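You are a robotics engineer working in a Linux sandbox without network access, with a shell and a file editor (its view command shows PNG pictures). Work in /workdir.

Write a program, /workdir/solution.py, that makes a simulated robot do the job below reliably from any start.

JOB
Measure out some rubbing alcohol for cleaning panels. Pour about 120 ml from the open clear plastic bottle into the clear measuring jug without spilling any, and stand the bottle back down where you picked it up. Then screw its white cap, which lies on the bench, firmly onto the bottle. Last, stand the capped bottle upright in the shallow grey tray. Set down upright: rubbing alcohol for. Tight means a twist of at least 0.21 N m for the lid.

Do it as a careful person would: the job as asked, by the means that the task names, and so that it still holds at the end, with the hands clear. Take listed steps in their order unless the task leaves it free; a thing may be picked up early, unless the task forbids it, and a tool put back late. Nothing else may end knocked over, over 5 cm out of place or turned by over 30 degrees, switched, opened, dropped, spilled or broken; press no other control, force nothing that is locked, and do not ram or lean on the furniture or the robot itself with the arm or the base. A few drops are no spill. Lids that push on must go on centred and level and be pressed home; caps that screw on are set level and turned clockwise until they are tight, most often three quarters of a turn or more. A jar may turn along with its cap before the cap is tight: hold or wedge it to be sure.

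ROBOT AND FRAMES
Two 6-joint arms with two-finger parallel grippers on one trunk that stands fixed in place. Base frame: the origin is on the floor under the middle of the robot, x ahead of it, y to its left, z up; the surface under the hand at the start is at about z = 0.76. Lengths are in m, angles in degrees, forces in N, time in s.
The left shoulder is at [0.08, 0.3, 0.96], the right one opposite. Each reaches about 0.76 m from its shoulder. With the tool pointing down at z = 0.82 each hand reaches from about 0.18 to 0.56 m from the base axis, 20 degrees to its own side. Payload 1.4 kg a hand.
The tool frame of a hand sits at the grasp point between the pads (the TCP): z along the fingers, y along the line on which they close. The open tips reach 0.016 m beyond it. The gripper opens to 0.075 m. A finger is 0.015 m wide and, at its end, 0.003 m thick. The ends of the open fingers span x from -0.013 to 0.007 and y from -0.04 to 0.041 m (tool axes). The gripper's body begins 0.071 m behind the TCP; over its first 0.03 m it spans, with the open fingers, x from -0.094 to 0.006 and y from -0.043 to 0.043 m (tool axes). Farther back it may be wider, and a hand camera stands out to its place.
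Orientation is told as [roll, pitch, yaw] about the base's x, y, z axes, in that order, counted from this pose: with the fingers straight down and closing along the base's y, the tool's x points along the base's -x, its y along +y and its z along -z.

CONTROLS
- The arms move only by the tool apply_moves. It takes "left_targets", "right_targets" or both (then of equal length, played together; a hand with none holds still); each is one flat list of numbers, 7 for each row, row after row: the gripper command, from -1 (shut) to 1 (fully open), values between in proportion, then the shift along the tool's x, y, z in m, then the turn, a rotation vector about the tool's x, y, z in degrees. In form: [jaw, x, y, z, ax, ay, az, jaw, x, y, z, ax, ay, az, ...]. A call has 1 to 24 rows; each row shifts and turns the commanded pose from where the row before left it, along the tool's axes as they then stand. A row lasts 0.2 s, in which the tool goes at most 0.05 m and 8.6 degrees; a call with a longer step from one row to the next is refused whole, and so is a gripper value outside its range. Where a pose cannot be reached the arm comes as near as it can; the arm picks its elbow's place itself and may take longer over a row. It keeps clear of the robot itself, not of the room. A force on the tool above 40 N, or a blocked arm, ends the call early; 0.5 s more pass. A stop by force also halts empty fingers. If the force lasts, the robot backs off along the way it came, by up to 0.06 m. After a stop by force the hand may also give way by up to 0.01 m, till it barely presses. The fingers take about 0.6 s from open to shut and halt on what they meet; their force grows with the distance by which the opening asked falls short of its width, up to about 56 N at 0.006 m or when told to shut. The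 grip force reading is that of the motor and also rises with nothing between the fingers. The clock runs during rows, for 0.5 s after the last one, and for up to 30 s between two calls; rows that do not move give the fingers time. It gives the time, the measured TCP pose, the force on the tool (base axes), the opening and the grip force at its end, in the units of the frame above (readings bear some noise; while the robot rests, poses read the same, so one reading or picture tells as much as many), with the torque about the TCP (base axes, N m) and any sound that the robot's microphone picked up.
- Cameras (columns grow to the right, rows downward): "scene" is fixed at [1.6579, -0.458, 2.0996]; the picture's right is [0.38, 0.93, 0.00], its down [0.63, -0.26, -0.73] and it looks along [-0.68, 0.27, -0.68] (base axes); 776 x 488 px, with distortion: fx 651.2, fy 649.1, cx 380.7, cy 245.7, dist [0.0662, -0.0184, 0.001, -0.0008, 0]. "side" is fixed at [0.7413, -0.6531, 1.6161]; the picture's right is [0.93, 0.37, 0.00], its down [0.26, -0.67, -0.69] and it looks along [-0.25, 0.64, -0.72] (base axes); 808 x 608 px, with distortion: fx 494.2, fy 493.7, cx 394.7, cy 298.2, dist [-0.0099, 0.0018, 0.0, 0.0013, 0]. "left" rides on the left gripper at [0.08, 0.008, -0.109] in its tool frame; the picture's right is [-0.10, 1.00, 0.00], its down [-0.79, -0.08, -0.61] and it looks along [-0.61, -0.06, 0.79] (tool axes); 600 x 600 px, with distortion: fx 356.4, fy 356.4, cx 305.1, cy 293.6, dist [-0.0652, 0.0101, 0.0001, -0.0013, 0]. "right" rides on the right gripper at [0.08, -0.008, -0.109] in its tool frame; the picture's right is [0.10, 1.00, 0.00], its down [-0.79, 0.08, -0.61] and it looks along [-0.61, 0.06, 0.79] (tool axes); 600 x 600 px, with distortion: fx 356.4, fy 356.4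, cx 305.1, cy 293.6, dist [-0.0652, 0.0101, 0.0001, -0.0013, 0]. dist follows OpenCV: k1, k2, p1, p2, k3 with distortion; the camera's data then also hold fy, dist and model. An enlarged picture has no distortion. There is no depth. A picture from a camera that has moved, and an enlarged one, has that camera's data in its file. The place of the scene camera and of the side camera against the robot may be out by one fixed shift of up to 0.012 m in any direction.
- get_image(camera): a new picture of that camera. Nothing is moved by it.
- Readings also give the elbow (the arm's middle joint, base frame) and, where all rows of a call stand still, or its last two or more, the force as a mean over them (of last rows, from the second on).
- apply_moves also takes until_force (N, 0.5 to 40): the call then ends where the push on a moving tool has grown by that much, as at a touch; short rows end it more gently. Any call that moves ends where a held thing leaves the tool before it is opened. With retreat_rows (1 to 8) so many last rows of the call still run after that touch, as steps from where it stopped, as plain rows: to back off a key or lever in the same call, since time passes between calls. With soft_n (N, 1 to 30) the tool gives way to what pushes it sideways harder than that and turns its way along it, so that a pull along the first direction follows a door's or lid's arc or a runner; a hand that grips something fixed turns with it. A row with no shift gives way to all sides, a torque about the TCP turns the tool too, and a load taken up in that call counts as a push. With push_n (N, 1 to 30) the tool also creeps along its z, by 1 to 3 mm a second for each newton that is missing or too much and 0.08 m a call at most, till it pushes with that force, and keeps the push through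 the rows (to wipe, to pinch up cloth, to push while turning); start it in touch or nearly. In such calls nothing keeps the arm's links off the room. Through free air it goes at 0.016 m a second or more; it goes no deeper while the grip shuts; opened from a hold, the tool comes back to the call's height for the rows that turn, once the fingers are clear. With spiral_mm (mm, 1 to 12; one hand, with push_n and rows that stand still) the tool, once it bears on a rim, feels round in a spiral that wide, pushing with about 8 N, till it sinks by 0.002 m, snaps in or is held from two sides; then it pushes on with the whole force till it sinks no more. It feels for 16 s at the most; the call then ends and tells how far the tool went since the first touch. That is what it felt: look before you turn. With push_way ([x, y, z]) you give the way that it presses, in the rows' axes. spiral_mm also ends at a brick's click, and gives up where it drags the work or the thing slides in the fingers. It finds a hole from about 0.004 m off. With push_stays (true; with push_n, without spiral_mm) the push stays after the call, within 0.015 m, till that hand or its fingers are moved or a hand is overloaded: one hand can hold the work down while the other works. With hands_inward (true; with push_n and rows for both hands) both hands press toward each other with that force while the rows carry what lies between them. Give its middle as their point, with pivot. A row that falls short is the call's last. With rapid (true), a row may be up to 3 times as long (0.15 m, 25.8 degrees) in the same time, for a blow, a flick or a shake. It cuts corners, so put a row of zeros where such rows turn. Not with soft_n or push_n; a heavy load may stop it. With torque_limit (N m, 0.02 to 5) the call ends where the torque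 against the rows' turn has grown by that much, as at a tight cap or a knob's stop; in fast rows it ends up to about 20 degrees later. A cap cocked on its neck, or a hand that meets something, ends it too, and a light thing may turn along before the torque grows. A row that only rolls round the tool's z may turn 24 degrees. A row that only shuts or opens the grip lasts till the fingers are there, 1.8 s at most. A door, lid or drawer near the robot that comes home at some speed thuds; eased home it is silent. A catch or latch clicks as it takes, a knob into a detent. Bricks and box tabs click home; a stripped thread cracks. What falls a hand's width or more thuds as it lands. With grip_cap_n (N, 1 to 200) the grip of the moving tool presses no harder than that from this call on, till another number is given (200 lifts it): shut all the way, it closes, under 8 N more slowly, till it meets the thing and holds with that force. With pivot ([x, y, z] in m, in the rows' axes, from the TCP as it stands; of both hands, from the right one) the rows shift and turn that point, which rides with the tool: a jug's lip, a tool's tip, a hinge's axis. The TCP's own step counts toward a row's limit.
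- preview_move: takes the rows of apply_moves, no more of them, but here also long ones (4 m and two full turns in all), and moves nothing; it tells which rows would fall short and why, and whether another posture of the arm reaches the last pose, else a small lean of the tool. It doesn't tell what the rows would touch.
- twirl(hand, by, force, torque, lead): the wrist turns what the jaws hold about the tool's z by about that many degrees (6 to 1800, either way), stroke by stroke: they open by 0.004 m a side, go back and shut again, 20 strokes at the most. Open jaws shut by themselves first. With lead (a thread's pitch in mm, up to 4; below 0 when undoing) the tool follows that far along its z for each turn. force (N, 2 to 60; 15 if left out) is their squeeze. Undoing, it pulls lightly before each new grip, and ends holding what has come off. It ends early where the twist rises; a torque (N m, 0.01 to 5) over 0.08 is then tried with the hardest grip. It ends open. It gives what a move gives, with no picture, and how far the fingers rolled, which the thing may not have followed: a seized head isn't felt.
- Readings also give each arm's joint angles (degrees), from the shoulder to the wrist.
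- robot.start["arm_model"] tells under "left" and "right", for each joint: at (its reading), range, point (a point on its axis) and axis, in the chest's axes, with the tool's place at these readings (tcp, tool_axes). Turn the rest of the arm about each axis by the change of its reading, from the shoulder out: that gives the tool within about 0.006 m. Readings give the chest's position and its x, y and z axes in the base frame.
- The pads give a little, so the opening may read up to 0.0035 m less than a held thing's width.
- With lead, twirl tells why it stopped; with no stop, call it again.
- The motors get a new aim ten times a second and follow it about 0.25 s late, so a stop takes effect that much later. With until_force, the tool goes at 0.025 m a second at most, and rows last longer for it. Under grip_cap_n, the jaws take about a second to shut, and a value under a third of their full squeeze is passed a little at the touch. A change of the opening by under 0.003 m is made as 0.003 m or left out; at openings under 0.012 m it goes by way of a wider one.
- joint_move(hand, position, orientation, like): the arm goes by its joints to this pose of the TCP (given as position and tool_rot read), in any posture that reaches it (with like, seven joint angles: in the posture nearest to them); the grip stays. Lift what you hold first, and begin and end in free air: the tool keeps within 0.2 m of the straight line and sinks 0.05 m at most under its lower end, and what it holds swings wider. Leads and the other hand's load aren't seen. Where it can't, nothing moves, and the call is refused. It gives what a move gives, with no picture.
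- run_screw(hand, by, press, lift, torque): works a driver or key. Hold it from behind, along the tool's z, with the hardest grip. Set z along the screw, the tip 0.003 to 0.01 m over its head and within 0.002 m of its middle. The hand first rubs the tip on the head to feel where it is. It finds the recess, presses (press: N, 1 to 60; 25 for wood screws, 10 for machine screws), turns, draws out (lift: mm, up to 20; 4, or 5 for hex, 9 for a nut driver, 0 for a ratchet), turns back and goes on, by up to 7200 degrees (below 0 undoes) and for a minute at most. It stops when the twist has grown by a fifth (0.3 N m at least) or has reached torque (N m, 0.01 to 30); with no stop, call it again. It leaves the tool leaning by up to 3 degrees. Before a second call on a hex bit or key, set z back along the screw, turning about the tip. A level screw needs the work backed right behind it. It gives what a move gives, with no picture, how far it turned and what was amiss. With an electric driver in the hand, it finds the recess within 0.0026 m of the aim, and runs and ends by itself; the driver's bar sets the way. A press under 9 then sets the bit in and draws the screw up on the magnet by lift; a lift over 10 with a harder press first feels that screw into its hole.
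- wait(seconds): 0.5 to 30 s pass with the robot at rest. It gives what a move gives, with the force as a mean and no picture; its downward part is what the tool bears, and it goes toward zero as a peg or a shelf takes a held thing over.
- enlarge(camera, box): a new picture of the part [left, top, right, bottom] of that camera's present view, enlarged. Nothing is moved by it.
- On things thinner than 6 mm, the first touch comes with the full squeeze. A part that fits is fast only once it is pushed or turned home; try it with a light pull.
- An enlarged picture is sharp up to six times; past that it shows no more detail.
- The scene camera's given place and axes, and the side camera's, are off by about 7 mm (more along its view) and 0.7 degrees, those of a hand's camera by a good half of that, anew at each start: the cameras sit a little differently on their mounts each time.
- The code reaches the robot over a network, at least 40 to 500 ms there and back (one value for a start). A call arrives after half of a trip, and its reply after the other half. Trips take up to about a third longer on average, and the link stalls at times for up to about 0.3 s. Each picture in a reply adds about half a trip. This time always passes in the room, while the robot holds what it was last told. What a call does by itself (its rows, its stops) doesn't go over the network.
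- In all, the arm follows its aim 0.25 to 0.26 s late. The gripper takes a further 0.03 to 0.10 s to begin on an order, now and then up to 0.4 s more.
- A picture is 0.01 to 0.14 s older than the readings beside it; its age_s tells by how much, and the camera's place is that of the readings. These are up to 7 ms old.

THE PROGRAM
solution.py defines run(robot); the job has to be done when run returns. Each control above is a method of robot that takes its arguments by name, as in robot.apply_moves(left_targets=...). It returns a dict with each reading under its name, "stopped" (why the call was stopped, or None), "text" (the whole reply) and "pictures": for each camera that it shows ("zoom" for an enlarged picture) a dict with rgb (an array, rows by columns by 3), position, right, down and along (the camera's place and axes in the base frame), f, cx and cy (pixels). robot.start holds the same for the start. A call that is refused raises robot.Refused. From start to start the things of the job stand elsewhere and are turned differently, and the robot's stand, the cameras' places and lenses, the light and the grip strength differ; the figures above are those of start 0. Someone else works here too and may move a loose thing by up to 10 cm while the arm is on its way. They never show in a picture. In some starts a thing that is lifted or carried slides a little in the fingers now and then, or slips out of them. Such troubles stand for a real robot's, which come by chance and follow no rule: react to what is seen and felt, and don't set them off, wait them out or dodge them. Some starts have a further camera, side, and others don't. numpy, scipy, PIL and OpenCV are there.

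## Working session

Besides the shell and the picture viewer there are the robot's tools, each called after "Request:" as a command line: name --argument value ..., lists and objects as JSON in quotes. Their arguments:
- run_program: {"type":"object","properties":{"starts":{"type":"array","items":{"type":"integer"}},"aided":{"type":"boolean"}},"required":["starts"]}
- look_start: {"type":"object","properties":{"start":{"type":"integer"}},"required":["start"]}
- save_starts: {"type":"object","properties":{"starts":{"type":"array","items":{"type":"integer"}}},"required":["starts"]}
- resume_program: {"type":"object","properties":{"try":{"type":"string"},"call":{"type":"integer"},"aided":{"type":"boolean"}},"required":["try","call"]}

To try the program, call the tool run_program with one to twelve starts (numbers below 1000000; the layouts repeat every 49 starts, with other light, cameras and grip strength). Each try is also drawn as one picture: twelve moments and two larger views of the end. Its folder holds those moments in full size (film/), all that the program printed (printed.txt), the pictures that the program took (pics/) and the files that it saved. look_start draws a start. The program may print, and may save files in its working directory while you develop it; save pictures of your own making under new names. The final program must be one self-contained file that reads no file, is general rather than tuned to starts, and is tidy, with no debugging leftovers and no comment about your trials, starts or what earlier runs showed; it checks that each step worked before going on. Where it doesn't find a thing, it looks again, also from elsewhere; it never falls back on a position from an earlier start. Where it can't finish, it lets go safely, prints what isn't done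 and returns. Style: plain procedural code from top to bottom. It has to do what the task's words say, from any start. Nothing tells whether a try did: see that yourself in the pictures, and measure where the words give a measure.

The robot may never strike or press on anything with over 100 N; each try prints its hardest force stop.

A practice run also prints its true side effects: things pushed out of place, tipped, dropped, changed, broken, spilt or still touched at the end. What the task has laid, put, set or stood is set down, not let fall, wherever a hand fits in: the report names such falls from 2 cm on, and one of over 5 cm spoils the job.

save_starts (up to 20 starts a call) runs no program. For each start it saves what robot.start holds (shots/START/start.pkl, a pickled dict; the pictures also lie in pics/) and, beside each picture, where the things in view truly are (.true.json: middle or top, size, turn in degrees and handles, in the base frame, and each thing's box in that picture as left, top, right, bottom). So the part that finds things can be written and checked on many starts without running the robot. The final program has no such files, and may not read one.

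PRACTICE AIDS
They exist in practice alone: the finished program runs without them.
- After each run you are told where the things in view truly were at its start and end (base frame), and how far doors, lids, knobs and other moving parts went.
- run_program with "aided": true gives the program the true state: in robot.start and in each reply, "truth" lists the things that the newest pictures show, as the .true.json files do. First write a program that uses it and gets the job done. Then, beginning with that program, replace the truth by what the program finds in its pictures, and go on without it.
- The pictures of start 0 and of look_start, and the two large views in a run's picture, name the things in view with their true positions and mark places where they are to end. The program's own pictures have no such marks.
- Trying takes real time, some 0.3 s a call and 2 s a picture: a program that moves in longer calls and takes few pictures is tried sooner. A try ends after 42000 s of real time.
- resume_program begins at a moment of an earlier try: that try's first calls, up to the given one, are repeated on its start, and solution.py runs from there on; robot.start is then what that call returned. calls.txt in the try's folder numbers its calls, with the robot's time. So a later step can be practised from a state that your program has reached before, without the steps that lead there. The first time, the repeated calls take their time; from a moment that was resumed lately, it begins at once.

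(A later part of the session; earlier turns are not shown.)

View /workdir/v/a.png

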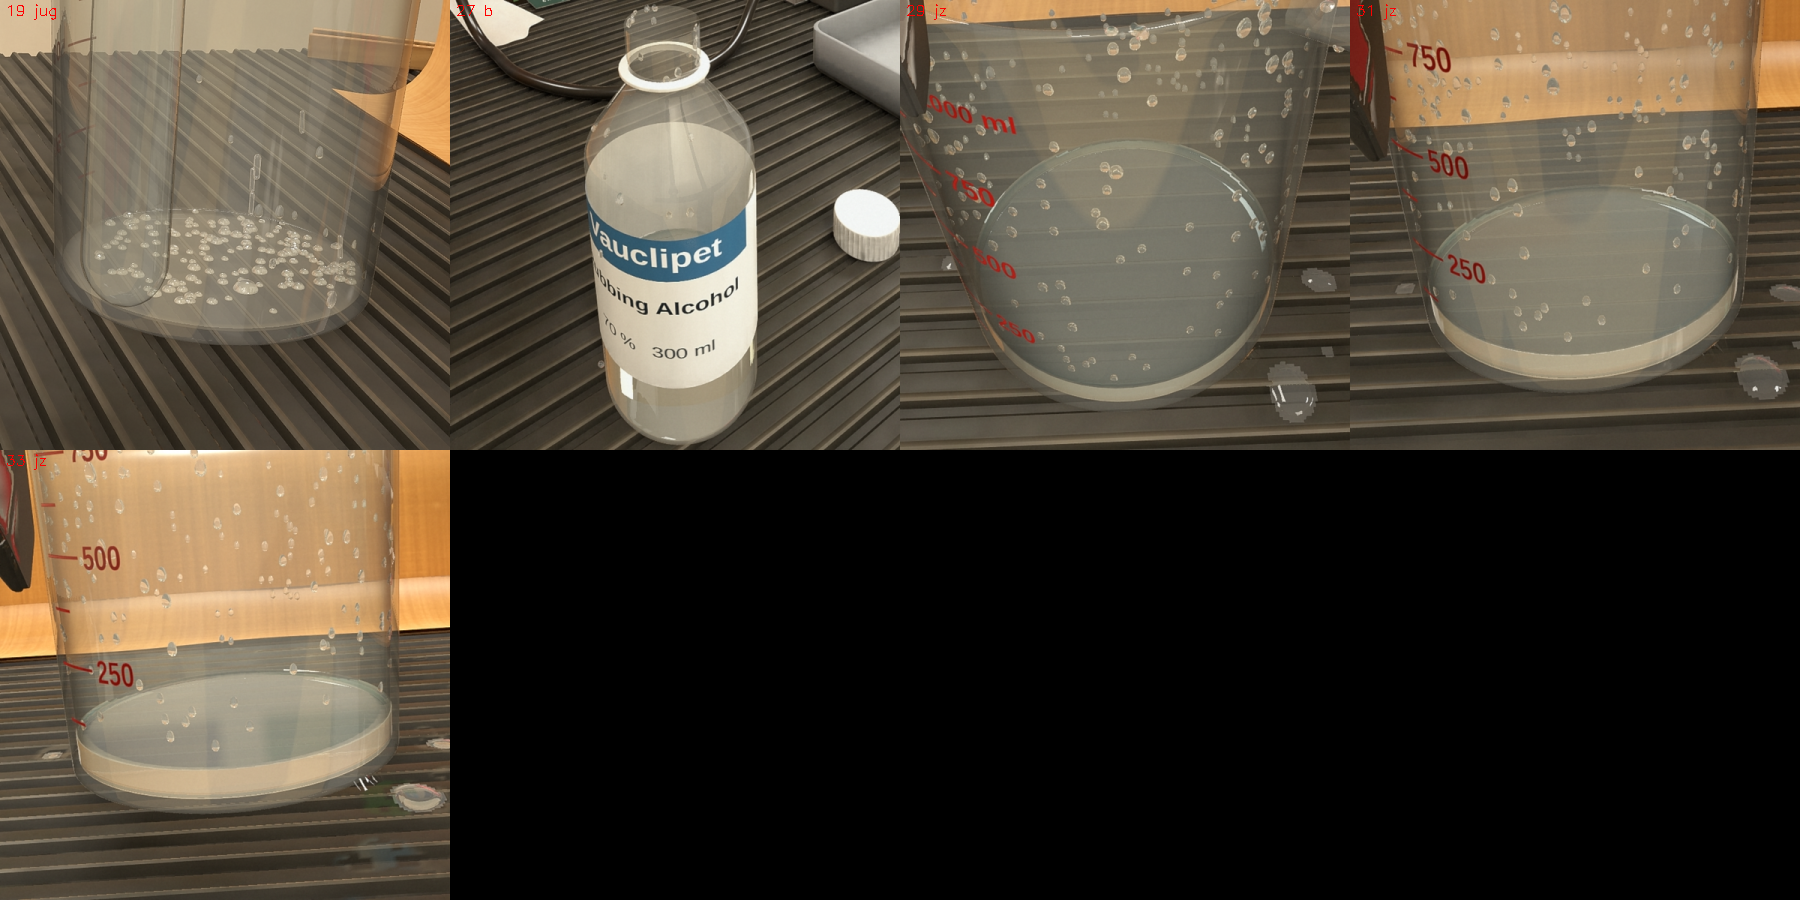

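```bash
cd /workdir && ls -la . parts dev runs && cat parts/a_base.py
```

```text
.:
total 64
drwxr-xr-x  9 agent agent  4096 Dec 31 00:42 .
drwxr-xr-x 22 root  root   4096 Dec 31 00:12 ..
drwxr-xr-x  2 agent agent  4096 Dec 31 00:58 dev
drwxr-xr-x  2 agent agent  4096 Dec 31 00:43 parts
drwxr-xr-x  2 agent agent  4096 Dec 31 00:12 pics
drwxr-xr-x  9 agent agent  4096 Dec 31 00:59 runs
drwxr-xr-x 62 agent agent  4096 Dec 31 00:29 shots
-rw-r--r--  1 agent agent 21541 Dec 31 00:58 solution.py
drwxr-xr-x  3 agent agent  4096 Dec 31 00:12 start0
drwxr-xr-x  2 agent agent  4096 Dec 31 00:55 v

dev:
total 360
drwxr-xr-x 2 agent agent   4096 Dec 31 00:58 .
drwxr-xr-x 9 agent agent   4096 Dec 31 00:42 ..
-rwxr-xr-x 1 agent agent     59 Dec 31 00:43 build.sh
-rw-r--r-- 1 agent agent 127566 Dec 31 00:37 cal_005_start0.pkl
-rw-r--r-- 1 agent agent 128826 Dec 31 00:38 cal_005_start3.pkl
-rw-r--r-- 1 agent agent    958 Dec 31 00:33 cam.py
-rw-r--r-- 1 agent agent   1780 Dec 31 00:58 env.py
-rw-r--r-- 1 agent agent   2250 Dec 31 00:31 kin.py
-rw-r--r-- 1 agent agent   3050 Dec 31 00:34 mat.py
-rw-r--r-- 1 agent agent    877 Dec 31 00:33 mont.py
-rw-r--r-- 1 agent agent    659 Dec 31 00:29 montage.py
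-rw-r--r-- 1 agent agent    520 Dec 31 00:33 ov.py
-rw-r--r-- 1 agent agent    761 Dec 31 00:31 reach.py
-rw-r--r-- 1 agent agent    838 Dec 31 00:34 rect.py
-rw-r--r-- 1 agent agent   1064 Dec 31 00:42 t_cal.py
-rw-r--r-- 1 agent agent   2660 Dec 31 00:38 t_fk.py
-rw-r--r-- 1 agent agent   1949 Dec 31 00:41 t_fk2.py
-rw-r--r-- 1 agent agent    528 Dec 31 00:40 t_fr.py
-rw-r--r-- 1 agent agent    756 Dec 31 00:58 t_geo.py
-rw-r--r-- 1 agent agent   1515 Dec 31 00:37 t_mat.py
-rw-r--r-- 1 agent agent   2081 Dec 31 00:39 t_vert.py
-rw-r--r-- 1 agent agent    788 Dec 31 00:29 tools_dump.py
-rw-r--r-- 1 agent agent   1239 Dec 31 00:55 vw.py
-rw-r--r-- 1 agent agent   1982 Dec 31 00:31 x1.py
-rw-r--r-- 1 agent agent   1456 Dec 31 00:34 x2.py
-rw-r--r-- 1 agent agent   2710 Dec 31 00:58 x3.py
-rw-r--r-- 1 agent agent    670 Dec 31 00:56 x4.py
-rw-r--r-- 1 agent agent   2637 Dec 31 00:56 x_common.py

parts:
total 28
drwxr-xr-x 2 agent agent 4096 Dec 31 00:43 .
drwxr-xr-x 9 agent agent 4096 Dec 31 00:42 ..
-rw-r--r-- 1 agent agent 7699 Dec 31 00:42 a_base.py
-rw-r--r-- 1 agent agent 2704 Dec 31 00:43 b_move.py
-rw-r--r-- 1 agent agent 5791 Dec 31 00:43 c_cam.py

runs:
total 36
drwxr-xr-x 9 agent agent 4096 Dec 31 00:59 .
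drwxr-xr-x 9 agent agent 4096 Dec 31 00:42 ..
drwxr-xr-x 4 agent agent 4096 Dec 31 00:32 004_start0
drwxr-xr-x 4 agent agent 4096 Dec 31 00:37 005_start0
drwxr-xr-x 4 agent agent 4096 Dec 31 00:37 005_start3
drwxr-xr-x 4 agent agent 4096 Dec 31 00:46 006_start0
drwxr-xr-x 4 agent agent 4096 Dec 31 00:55 007_start0
drwxr-xr-x 4 agent agent 4096 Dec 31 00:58 008_start2
drwxr-xr-x 4 agent agent 4096 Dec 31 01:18 009_start0
"""Pour 120 ml from the bottle into the jug, stand the bottle back, cap it, stand it in the tray."""
import cv2
import numpy as np
from scipy.optimize import least_squares, minimize
from scipy.spatial.transform import Rotation

# Lengths are in m, angles in degrees, volumes in ml.
BENCH = 0.76                        # height of the bench top
RIB = 0.0142                        # pitch of the mat's ribs, which run along y
UP = np.array([0.0, 0.0, 1.0])
TOOL_DOWN = np.diag([-1.0, 1.0, -1.0])
JOINTS = [0, 1, 3, 4, 5, 6]         # the six real joints among the seven that are read
JAW = 0.075                         # widest opening


class Unfinished(Exception):
    """A step could not be done."""


# ---------------------------------------------------------------- geometry

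def unit(v):
    v = np.asarray(v, float)
    return v / np.linalg.norm(v, axis=-1, keepdims=True)


def spin(vector):
    """Rotation matrix of a rotation vector in radians."""
    return cv2.Rodrigues(np.asarray(vector, float))[0]


def spin_of(R):
    """Rotation vector, in radians, of a rotation matrix."""
    return Rotation.from_matrix(R).as_rotvec()


def turn(axis, degrees):
    return spin(unit(axis) * np.radians(degrees))


def angle_between(a, b):
    return np.degrees(np.arccos(np.clip(unit(a) @ unit(b), -1, 1)))


def swing(a, b):
    """The least rotation that takes direction a to direction b."""
    axis = np.cross(unit(a), unit(b))
    return turn(axis, angle_between(a, b)) if np.linalg.norm(axis) > 1e-9 else np.eye(3)


def heading(degrees):
    return np.array([np.cos(np.radians(degrees)), np.sin(np.radians(degrees)), 0.0])


def bearing(v):
    return np.degrees(np.arctan2(v[1], v[0]))


def aim(azimuth, pitch, roll=0.0):
    """Tool axes with the fingers toward an azimuth, so many degrees below the level."""
    return turn(UP, azimuth) @ turn([0, 1, 0], pitch - 90) @ TOOL_DOWN @ turn(UP, roll)


def blend(a, b, step=0.02, step_angle=5.0):
    """Poses on the straight way from pose a (left out) to pose b."""
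    w = spin_of(b[1] @ a[1].T)
    n = max(1, int(np.ceil(max(np.linalg.norm(b[0] - a[0]) / step, np.degrees(np.linalg.norm(w)) / step_angle))))
    return [(a[0] + (b[0] - a[0]) * k / n, spin(w * k / n) @ a[1]) for k in range(1, n + 1)]


# ---------------------------------------------------------------- arm model
# The readings come from the motors, so each arm gets a model of its errors that is fitted to
# pictures of the mat. All poses below are true poses unless they are called "read".

# Likely sizes of: joint offsets, sag per N m, tilt of the arm's foot, error of the TCP at the
# start, and turn and shift of the camera on its mount.
ERROR_SIZES = np.r_[[1.0, 1.5, 2.0, 5.0, 3.0, 2.5], [0.08, 0.15, 0.6, 0.6],
                    np.radians([0.3, 1.0, 0.2]), [0.005] * 3, np.radians([0.4] * 3), [0.003] * 3]
LINK_WEIGHTS = np.array([12.0, 9.0, 4.0, 3.5, 6.0])


def read_pose(reply, hand):
    R = Rotation.from_euler("xyz", reply[hand + "_tool_rot"], degrees=True).as_matrix() @ TOOL_DOWN
    return np.array(reply[hand + "_position"]), R


def camera_axes(picture):
    return Rotation.from_matrix(np.c_[picture["right"], picture["down"], picture["along"]]).as_matrix()


def make_arm(robot, hand):
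    model, chest = robot.start["arm_model"][hand], np.array(robot.start["chest position"])
    axes = unit(np.array(model["axis"])[JOINTS])
    arm = {"robot": robot, "hand": hand, "side": 1 if hand == "left" else -1, "jaw": 1.0,
           "home": np.array(model["at"])[JOINTS], "range": np.array(model["range"])[JOINTS],
           "points": np.array(model["point"])[JOINTS] + chest, "axes": axes,
           "tcp": np.array(model["tcp"]) + chest,
           "tool": Rotation.from_matrix(np.array(model["tool_axes"]).T).as_matrix(),
           "levelled": [], "reply": robot.start}
    p, R = read_pose(robot.start, hand)
    picture = robot.start["pictures"][hand]
    arm["mount_read"] = (R.T @ (picture["position"] - p), R.T @ camera_axes(picture))
    arm["lens"] = {key: picture[key] for key in ("f", "fy", "cx", "cy", "dist")}
    set_errors(arm, np.zeros(len(ERROR_SIZES)))
    return arm


def chain(arm, q):
    """The TCP's pose, and the joints' points and axes, of a faultless arm."""
    R, t, points, axes = np.eye(3), np.zeros(3), [], []
    for point, axis, angle in zip(arm["points"], arm["axes"], np.radians(q - arm["home"])):
        points.append(R @ point + t)
        axes.append(R @ axis)
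        R = R @ spin(axis * angle)
        t = points[-1] - R @ point
    return R @ arm["tcp"] + t, R @ arm["tool"], np.array(points), np.array(axes)


def sag_torques(arm, q):
    """Torque of the links' weight on joints 2 to 5."""
    p, R, points, axes = chain(arm, q)
    middles = np.vstack([(points[1:4] + points[2:5]) / 2, points[5], p + R @ [-0.044, 0, -0.09]])
    levers = np.array([LINK_WEIGHTS[i - 1:] @ (middles[i - 1:] - points[i]) for i in range(1, 5)])
    return levers[:, 0] * axes[1:5, 1] - levers[:, 1] * axes[1:5, 0]


def joint_errors(arm, q):
    return arm["offsets"] + np.r_[0, arm["sag"] * sag_torques(arm, q), 0]


def set_errors(arm, x):
    e = x * ERROR_SIZES
    arm.update(errors=x, offsets=e[:6], sag=e[6:10], foot=spin(e[10:13]))
    arm["shift"] = arm["tcp"] + e[13:16] - arm["foot"] @ chain(arm, arm["home"] + joint_errors(arm, arm["home"]))[0]
    arm["mount"] = (arm["mount_read"][0] + e[19:22], spin(e[16:19]) @ arm["mount_read"][1])


def true_pose(arm, q):
    p, R = chain(arm, q + joint_errors(arm, q))[:2]
    return arm["foot"] @ p + arm["shift"], arm["foot"] @ R


def solve_chain(arm, p, R, q, offsets):
    """Joint readings that, with these offsets, bring the chain to a pose; and by how much they miss."""
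    for _ in range(30):
        at, axes_now, points, axes = chain(arm, q + offsets)
        miss = np.r_[p - at, 0.2 * cv2.Rodrigues(R @ axes_now.T)[0][:, 0]]
        if miss @ miss < 1e-9:
            break
        J = np.r_[np.cross(axes, at - points).T, 0.2 * axes.T]
        dq = np.degrees(J.T @ np.linalg.solve(J @ J.T + 2e-5 * np.eye(6), miss))
        moved = np.clip(q + dq * min(1, 30 / np.abs(dq).max()), arm["range"][:, 0], arm["range"][:, 1])
        if np.abs(moved - q).max() < 0.002:
            break
        q = moved
    return q, np.linalg.norm(miss)


def joints_for(arm, pose, q=None, spare=2.0):
    """Joint readings for a true pose, or None if it is out of reach."""
    q = arm["home"] if q is None else q
    p, R = arm["foot"].T @ (pose[0] - arm["shift"]), arm["foot"].T @ pose[1]
    for _ in range(2):
        q, miss = solve_chain(arm, p, R, q, joint_errors(arm, q))
        if miss > 0.004:
            return None
    room = min((q - arm["range"][:, 0]).min(), (arm["range"][:, 1] - q).min())
    return q if miss < 0.0003 and room >= spare and q[2] > 22 else None


def joints_now(arm):
    q = np.array(arm["reply"][arm["hand"] + "_joint angles"])[JOINTS]
    return solve_chain(arm, *read_pose(arm["reply"], arm["hand"]), q, 0)[0]


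def pose_now(arm):
    return true_pose(arm, joints_now(arm))


def camera_at(arm, pose):
    return pose[0] + pose[1] @ arm["mount"][0], pose[1] @ arm["mount"][1]


def calibrate(arm):
    """Fit the arm's errors to all of its pictures that were levelled on the mat."""
    def misfit(x):
        set_errors(arm, x)
        rows = [x]
        for q, height, axes in arm["levelled"]:
            C, A = camera_at(arm, true_pose(arm, q))
            r = np.r_[np.degrees(spin_of(axes @ A.T)) / 0.15, (height - C[2]) / 0.001]
            rows.append(r / (1 + r @ r / 16) ** 0.25)
        return np.concatenate(rows)
    set_errors(arm, least_squares(misfit, arm["errors"], max_nfev=12, diff_step=None, ftol=1e-3).x)
```

```bash
cd /workdir && cat parts/b_move.py parts/c_cam.py dev/x_common.py dev/x3.py dev/build.sh
```

```text
# ---------------------------------------------------------------- moving

def take_reply(arm, reply):
    for each in (arm, arm["other"]):
        each["reply"] = reply
    return reply


def play(arm, postures, **options):
    """Send the arm through postures, one row each. Returns why it was stopped, or None."""
    p, R = read_pose(arm["reply"], arm["hand"])
    rows = []
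    for q in postures:
        p_next, R_next = chain(arm, q)[:2]
        rows.append([arm["jaw"], *(R.T @ (p_next - p)), *np.degrees(spin_of(R.T @ R_next))])
        p, R = p_next, R_next
    return send(arm, rows, **options)


def send(arm, rows, **options):
    for first in range(0, len(rows), 24):
        targets = {arm["hand"] + "_targets": [float(v) for row in rows[first:first + 24] for v in row]}
        stopped = take_reply(arm, arm["robot"].apply_moves(**targets, **options))["stopped"]
        if stopped:
            return stopped
    return None


def postures_along(arm, poses, q, spare=0.5):
    postures = []
    for pose in poses:
        q = joints_for(arm, pose, q, spare)
        if q is None:
            return None
        postures.append(q)
    return postures


def move(arm, pose, step=0.02, step_angle=5.0, **options):
    """Move the tool on a straight line."""
    postures = postures_along(arm, blend(pose_now(arm), pose, step, step_angle), joints_now(arm))
    if postures is None:
        raise Unfinished(f"the {arm['hand']} hand cannot reach where it has to go")
    return play(arm, postures, **options)


def settle(arm, pose, within=0.0015, tries=3):
    """Take out what the joints' friction and sag have left of the way to a pose."""
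    for _ in range(tries):
        p, R = pose_now(arm)
        if np.linalg.norm(p - pose[0]) < within and np.linalg.norm(spin_of(R @ pose[1].T)) < 0.015:
            break
        move(arm, pose)


def joint_line(arm, q_from, q_to, step=0.03, step_angle=7.0):
    """Postures on the straight way in joint space, close enough together to be rows."""
    coarse = [chain(arm, q_from + (q_to - q_from) * k / 6)[:2] for k in range(7)]
    n = 6 * max(max(np.linalg.norm(b[0] - a[0]) / step, np.degrees(np.linalg.norm(spin_of(b[1] @ a[1].T))) / step_angle)
                for a, b in zip(coarse, coarse[1:]))
    n = max(1, int(np.ceil(n)))
    return [q_from + (q_to - q_from) * k / n for k in range(1, n + 1)]


def set_jaw(arm, opening, **options):
    arm["jaw"] = float(np.clip(2 * opening / JAW - 1, -1, 1))
    send(arm, [[arm["jaw"], 0, 0, 0, 0, 0, 0]] * 4, **options)
    return gap(arm)


def gap(arm):
    return arm["reply"][arm["hand"] + "_finger_gap"]


def wait(arm, seconds):
    take_reply(arm, arm["robot"].wait(seconds=seconds))


# ---------------------------------------------------------------- pictures
# A view is a picture with its camera's true place C and axes A (columns: right, down, along).

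def rays(view, pixels):
    """Directions, in the camera's axes, of these pixels."""
    K = np.array([[view["f"], 0, view["cx"]], [0, view["fy"], view["cy"]], [0, 0, 1]])
    flat = cv2.undistortPoints(np.asarray(pixels, float).reshape(-1, 1, 2), K, view["dist"]).reshape(-1, 2)
    return np.c_[flat, np.ones(len(flat))]


def project(view, points):
    """Pixels of points; those behind the camera or far outside its field land far off the picture."""
    d = (np.asarray(points) - view["C"]) @ view["A"]
    depth = np.maximum(d[..., 2], 1e-6)
    x, y = d[..., 0] / depth, d[..., 1] / depth
    r2 = x * x + y * y
    k1, k2, p1, p2 = view["dist"][:4]
    scale = 1 + k1 * r2 + k2 * r2 * r2
    u = view["cx"] + view["f"] * (x * scale + 2 * p1 * x * y + p2 * (r2 + 2 * x * x))
    v = view["cy"] + view["fy"] * (y * scale + 2 * p2 * x * y + p1 * (r2 + 2 * y * y))
    return np.where((r2 < 3)[..., None], np.stack([u, v], -1), -5000.0)


def make_view(picture):
    return {"rgb": np.asarray(picture["rgb"]), "f": picture["f"], "fy": picture.get("fy", picture["f"]),
            "cx": picture["cx"], "cy": picture["cy"], "dist": np.asarray(picture.get("dist", np.zeros(5)), float),
            "C": np.asarray(picture["position"], float), "A": camera_axes(picture)}


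def rib_direction(view, shade, usable):
    """The direction in which the mat's ribs seem to run, and the pixels that show ribs."""
    smooth = cv2.GaussianBlur(shade, (0, 0), 0.8)
    gx, gy = cv2.Scharr(smooth, -1, 1, 0) / 32, cv2.Scharr(smooth, -1, 0, 1) / 32
    a, b, c = (cv2.GaussianBlur(t, (0, 0), 3) for t in (gx * gx, gx * gy, gy * gy))
    picked = np.zeros_like(usable)
    picked[4:-4:3, 4:-4:3] = True
    picked &= usable & (np.hypot(a - c, 2 * b) > 0.6 * (a + c + 1e-5))
    if picked.sum() < 600:
        return None, None
    across = 0.5 * np.arctan2(2 * b, a - c)[picked]
    pixels, along = np.argwhere(picked)[:, ::-1], np.c_[-np.sin(across), np.cos(across)]
    normals = unit(np.cross(rays(view, pixels - along), rays(view, pixels + along)) @ view["A"].T)
    direction = np.array([0.0, 1.0, 0.0])
    for width in (0.2, 0.15, 0.1, 0.07, 0.05, 0.03, 0.03, 0.03):
        weight = np.clip(1 - (normals @ direction / width) ** 2, 0, 1) ** 2
        direction = np.linalg.eigh((normals * weight[:, None]).T @ normals)[1][:, 0]
        direction = direction * np.sign(direction[1])
    agree = np.zeros_like(shade)
    agree[picked] = weight > 0.3
    return direction, usable & (cv2.blur(agree, (15, 15)) > 0.6 / 9)


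def level_on_mat(view, doubt):
    """The camera's height and axes as the mat's parallel, evenly spaced ribs give them, or None."""
    grey = view["rgb"].mean(2).astype(np.float32)
    shade = np.log(grey + 10)
    directions = rays(view, np.argwhere(grey >= 0)[:, ::-1]).reshape(*grey.shape, 3)
    usable = (unit(directions) @ view["A"][2] < -0.3) & (cv2.dilate(cv2.blur(grey, (7, 7)), np.ones((7, 7))) < 135)
    direction, ribs = rib_direction(view, shade, usable)
    if direction is None or ribs.sum() < 12000:
        return None
    A = swing(direction, [0, 1, 0]) @ view["A"]
    ripple = np.clip(shade - cv2.GaussianBlur(shade, (0, 0), 8), -0.25, 0.25)[ribs]
    d = directions[ribs] @ A.T
    profile, bins = np.histogram(np.arctan2(d[:, 0], -d[:, 2]), np.arange(-1.3, 1.3, 0.002), weights=ripple)
    angles, profile = bins[:-1][profile != 0] + 0.001, profile[profile != 0]

    def power(phases, weights):
        wave = np.exp(2j * np.pi / RIB * phases)
        return sum(np.abs(w @ weights) ** 2 for w in (wave, wave * wave, wave * wave * wave))

    heights = view["C"][2] - BENCH + np.arange(-0.003, 0.003, 0.0005 / doubt) * doubt
    tilts = np.radians(np.arange(-doubt, doubt, 0.15))
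    powers = np.array([power(heights[:, None] * np.tan(angles + tilt), profile) for tilt in tilts])
    i, j = np.unravel_index(powers.argmax(), powers.shape)
    A = spin([0, -tilts[i], 0]) @ A
    every = max(1, len(ripple) // 25000)
    d, ripple = directions[ribs][::every] @ A.T, ripple[::every]

    def blur(x):
        turned = d @ spin(x[:3] * 0.003).T
        return -power((heights[j] + x[3] * 0.001) * turned[:, 0] / -turned[:, 2], ripple) / len(ripple) / (ripple @ ripple)

    best = minimize(blur, np.zeros(4), method="BFGS", options={"gtol": 1e-4})
    if -best.fun < 0.15:
        return None
    return BENCH + heights[j] + best.x[3] * 0.001, spin(best.x[:3] * 0.003) @ A


def place_view(arm, view):
    view["C"], view["A"] = camera_at(arm, true_pose(arm, view["q"]))
    if view.get("levelled"):
        view["C"][2], view["A"] = view["levelled"]
    return view


def look(arm, box=None, level=True):
    """A view from the hand's camera, enlarged if a box is given. Whole views also refine the arm's model."""
    robot, hand = arm["robot"], arm["hand"]
    if box is None:
        picture = robot.get_image(camera=hand)["pictures"][hand]
    else:
        picture = robot.enlarge(camera=hand, box=[int(v) for v in box])["pictures"]["zoom"]
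    view = make_view(picture)
    R = view["A"] @ arm["mount_read"][1].T
    wait(arm, 0.5) if False else None
    view.update(q=joints_now(arm), hand=hand, gap=gap(arm))
    read_axes = chain(arm, view["q"])[1] @ arm["mount_read"][1]
    crop = read_axes.T @ view["A"]
    place_view(arm, view)
    if box is not None:
        view["A"] = view["A"] @ crop
    elif level:
        view["levelled"] = level_on_mat(view, 10.0 if len(arm["levelled"]) < 3 else 2.0)
        if view["levelled"]:
            arm["levelled"].append((view["q"], *view["levelled"]))
            calibrate(arm)
            place_view(arm, view)
    return view


import pickle, time
np.set_printoptions(precision=4,suppress=True,linewidth=200)
def setup(robot):
    L,R=make_arm(robot,'left'),make_arm(robot,'right'); L['other']=R; R['other']=L
    return L,R
def truth(arm,name,reply=None):
    for t in (reply or arm['reply']).get('truth',[]):
        if t['name'].startswith(name) and 'centre' in t: return t
def goq(arm,pose,**kw):
    q=joints_for(arm,pose,joints_now(arm))
    if q is None: q=joints_for(arm,pose)
    assert q is not None,pose
    s=play(arm,joint_line(arm,joints_now(arm),q,**kw))
    if s: print('STOP',s)
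VIEWS=[]
def shot(arm,tag,**kw):
    v=look(arm,**kw); v['tag']=tag; v['pose']=pose_now(arm); v['t']=arm['reply']['t']; VIEWS.append(v); return v
def zoom_box(arm,point,radius):
    v=dict(arm['lens']); v['C'],v['A']=camera_at(arm,pose_now(arm))
    u=project(v,point); r=max(50,v['f']*radius/((point-v['C'])@v['A'][:,2]))
    r=min(r,299); u=np.clip(u,r,599-r)
    return [u[0]-r,u[1]-r,u[0]+r,u[1]+r]
def watch_pose(arm,target,az,elev,dist,ahead=14):
    """camera at dist from target, which appears `ahead` degrees from the optical axis toward the free side"""
    R=aim(az,elev+37.7-ahead)
    C=target-dist*(heading(az)*np.cos(np.radians(elev))-UP*np.sin(np.radians(elev)))
    return C-R@arm['mount'][0],R
def quick_cal(L,R):
    rows=[[1,0,0,-0.04,0,0,0]]*3
    take_reply(L,L['robot'].apply_moves(left_targets=sum(rows,[]),right_targets=sum(rows,[])))
    for arm in (L,R):
        s=arm['side']
        for p,az,pitch,roll in (((.42,.3,1.03),0,70,0),((.44,.12,1.03),-25,70,60),((.5,.1,1.03),-30,55,-60),((.4,.15,1.02),-20,45,0)):
            goq(arm,(np.array(p)*[1,s,1],aim(az*s,pitch,roll*s))); v=shot(arm,'cal'); print(arm['hand'],bool(v['levelled']),arm['offsets'])
        goq(arm,(np.array([.36,.3*s,1.02]),aim(0,65)))
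def save_state(L,R,name='state.pkl',**extra):
    pickle.dump(([{k:v for k,v in a.items() if k not in('robot','other')} for a in (L,R)],extra),open(name,'wb'))
def load_state(robot,name):
    (L,R),extra=pickle.load(open(name,'rb'))
    for a in (L,R): a['robot']=robot; a['reply']=robot.start
    L['other']=R;R['other']=L
    return L,R,extra
def status(arm,tag):
    r=arm['reply'];h=arm['hand']; b=truth(arm,'rubb'); c=truth(arm,'lid')
    print(tag,r['t'],h[0],pose_now(arm)[0],'gap',gap(arm),r[h+'_finger_force'],r[h+'_wrist_force'],r[h+'_torque'],r['stopped'],b and (b['centre'],b['tilt'],b['yaw']),c and (c['centre'],c['tilt'],c['yaw']),[ (k,r[k]) for k in r if 'sound' in k or 'hear' in k])
_send=send
def send(arm,rows,**o):
    s=_send(arm,rows,**o)
    if s: print('STOPPED',arm['hand'],arm['reply']['t'],s)
    return s
def run(robot):
  L,R=setup(robot)
  try:
    b=np.array(truth(L,'rubb')['centre']); tj=truth(L,'meas'); j=np.array(tj['centre'])-0.016*heading(tj['yaw']); j[2]=BENCH
    quick_cal(L,R)
    az=bearing(b-[.06,.3,0]); Rg=aim(az,22); g=np.r_[b[:2],BENCH+0.072]+0.006*heading(az)
    goq(L,(g-0.07*heading(az)+0.10*UP,aim(az,35))); shot(L,'pre0')
    move(L,(g-0.07*heading(az),Rg)); settle(L,(g-0.07*heading(az),Rg)); shot(L,'pre',level=False)
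    move(L,(g,Rg),0.012); settle(L,(g,Rg)); shot(L,'in',level=False); status(L,'in')
    set_jaw(L,0,grip_cap_n=25); status(L,'shut'); shot(L,'held',level=False)
    p,Rh=pose_now(L); lip=Rh.T@(np.r_[b[:2],BENCH+.158]-p); ax=Rh.T@UP
    move(L,(g+0.10*UP,Rg),0.012); status(L,'lift'); wait(L,2); status(L,'lift')
    a2=bearing(j-[.06,.3,0]); d=heading(a2+90)
    def pose(t,h):
        Rt=turn(np.cross(UP,d),t)@turn(UP,a2-az)@Rh
        return j-0.015*d+(0.145+h)*UP-Rt@lip,Rt
    p0=pose(50,0.12); move(L,(p0[0]-0.05*d+0.02*UP,turn(UP,a2-az)@Rh),0.015); move(L,p0,0.015,3); status(L,'over'); settle(L,p0); status(L,'over')
    azr=bearing(j-[.40,0.05,0])
    W=next(W for W in (watch_pose(R,j+0.02*UP,bearing(j-[.3,-.3,0]),20,dd,12) for dd in np.arange(.42,.8,.02)) if joints_for(R,W) is not None and joints_for(R,(W[0]+0.03*UP,W[1])) is not None); print(W); goq(R,(W[0]+0.03*UP,W[1])); move(R,W); wait(R,1)
    shot(R,'watch'); box=zoom_box(R,j+0.025*UP,0.07); shot(R,'jug',box=box)
    save_state(L,R)
    for t in (70,78,80,82,84,86,88,90):
        move(L,pose(t,0.085),0.01,1.5); settle(L,pose(t,0.085),0.004,1) if t==70 else 0; shot(R,'flow',box=box) if t in (84,) else 0; wait(L,3)
        status(L,'tilt %d model %.1f'%(t,angle_between(pose_now(L)[1]@ax,UP)))
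        shot(R,'jug',box=box)
        if t in (84,): shot(L,'pour',level=False); shot(R,'watch',level=False)
    robot.get_image(camera='side')
    move(L,p0,0.015,4); move(L,(p0[0]-0.05*d+0.02*UP,turn(UP,a2-az)@Rh),0.015,4); wait(L,1); shot(R,'jug',box=box)
    goq(R,(W[0]+0.03*UP,W[1])); goq(R,(np.array([.36,-.3,1.02]),aim(0,65)))
    move(L,(g+0.10*UP,Rg),0.015); move(L,(g+0.012*UP,Rg),0.015); settle(L,(g+0.012*UP,Rg)); status(L,'above')
    for k in range(5):
        move(L,(pose_now(L)[0]-0.004*UP,pose_now(L)[1]),0.002); status(L,'down')
    set_jaw(L,JAW); status(L,'open'); move(L,(g-0.07*heading(az)+0.01*UP,Rg),0.012); shot(L,'after',level=False); status(L,'back')
    move(L,(g-0.07*heading(az)+0.14*UP,aim(az,55))); shot(L,'b',box=zoom_box(L,b,0.08))
    for el in (50,30,15):
        W=watch_pose(L,j+0.02*UP,a2,el,0.27); goq(L,W); shot(L,'jw'); shot(L,'jz',box=zoom_box(L,j+0.025*UP,0.07))
    save_state(L,R,'state2.pkl')
  finally:
    pickle.dump(VIEWS,open('views.pkl','wb'))
#!/bin/bash
cd /workdir; cat parts/*.py "$@" > solution.py
```

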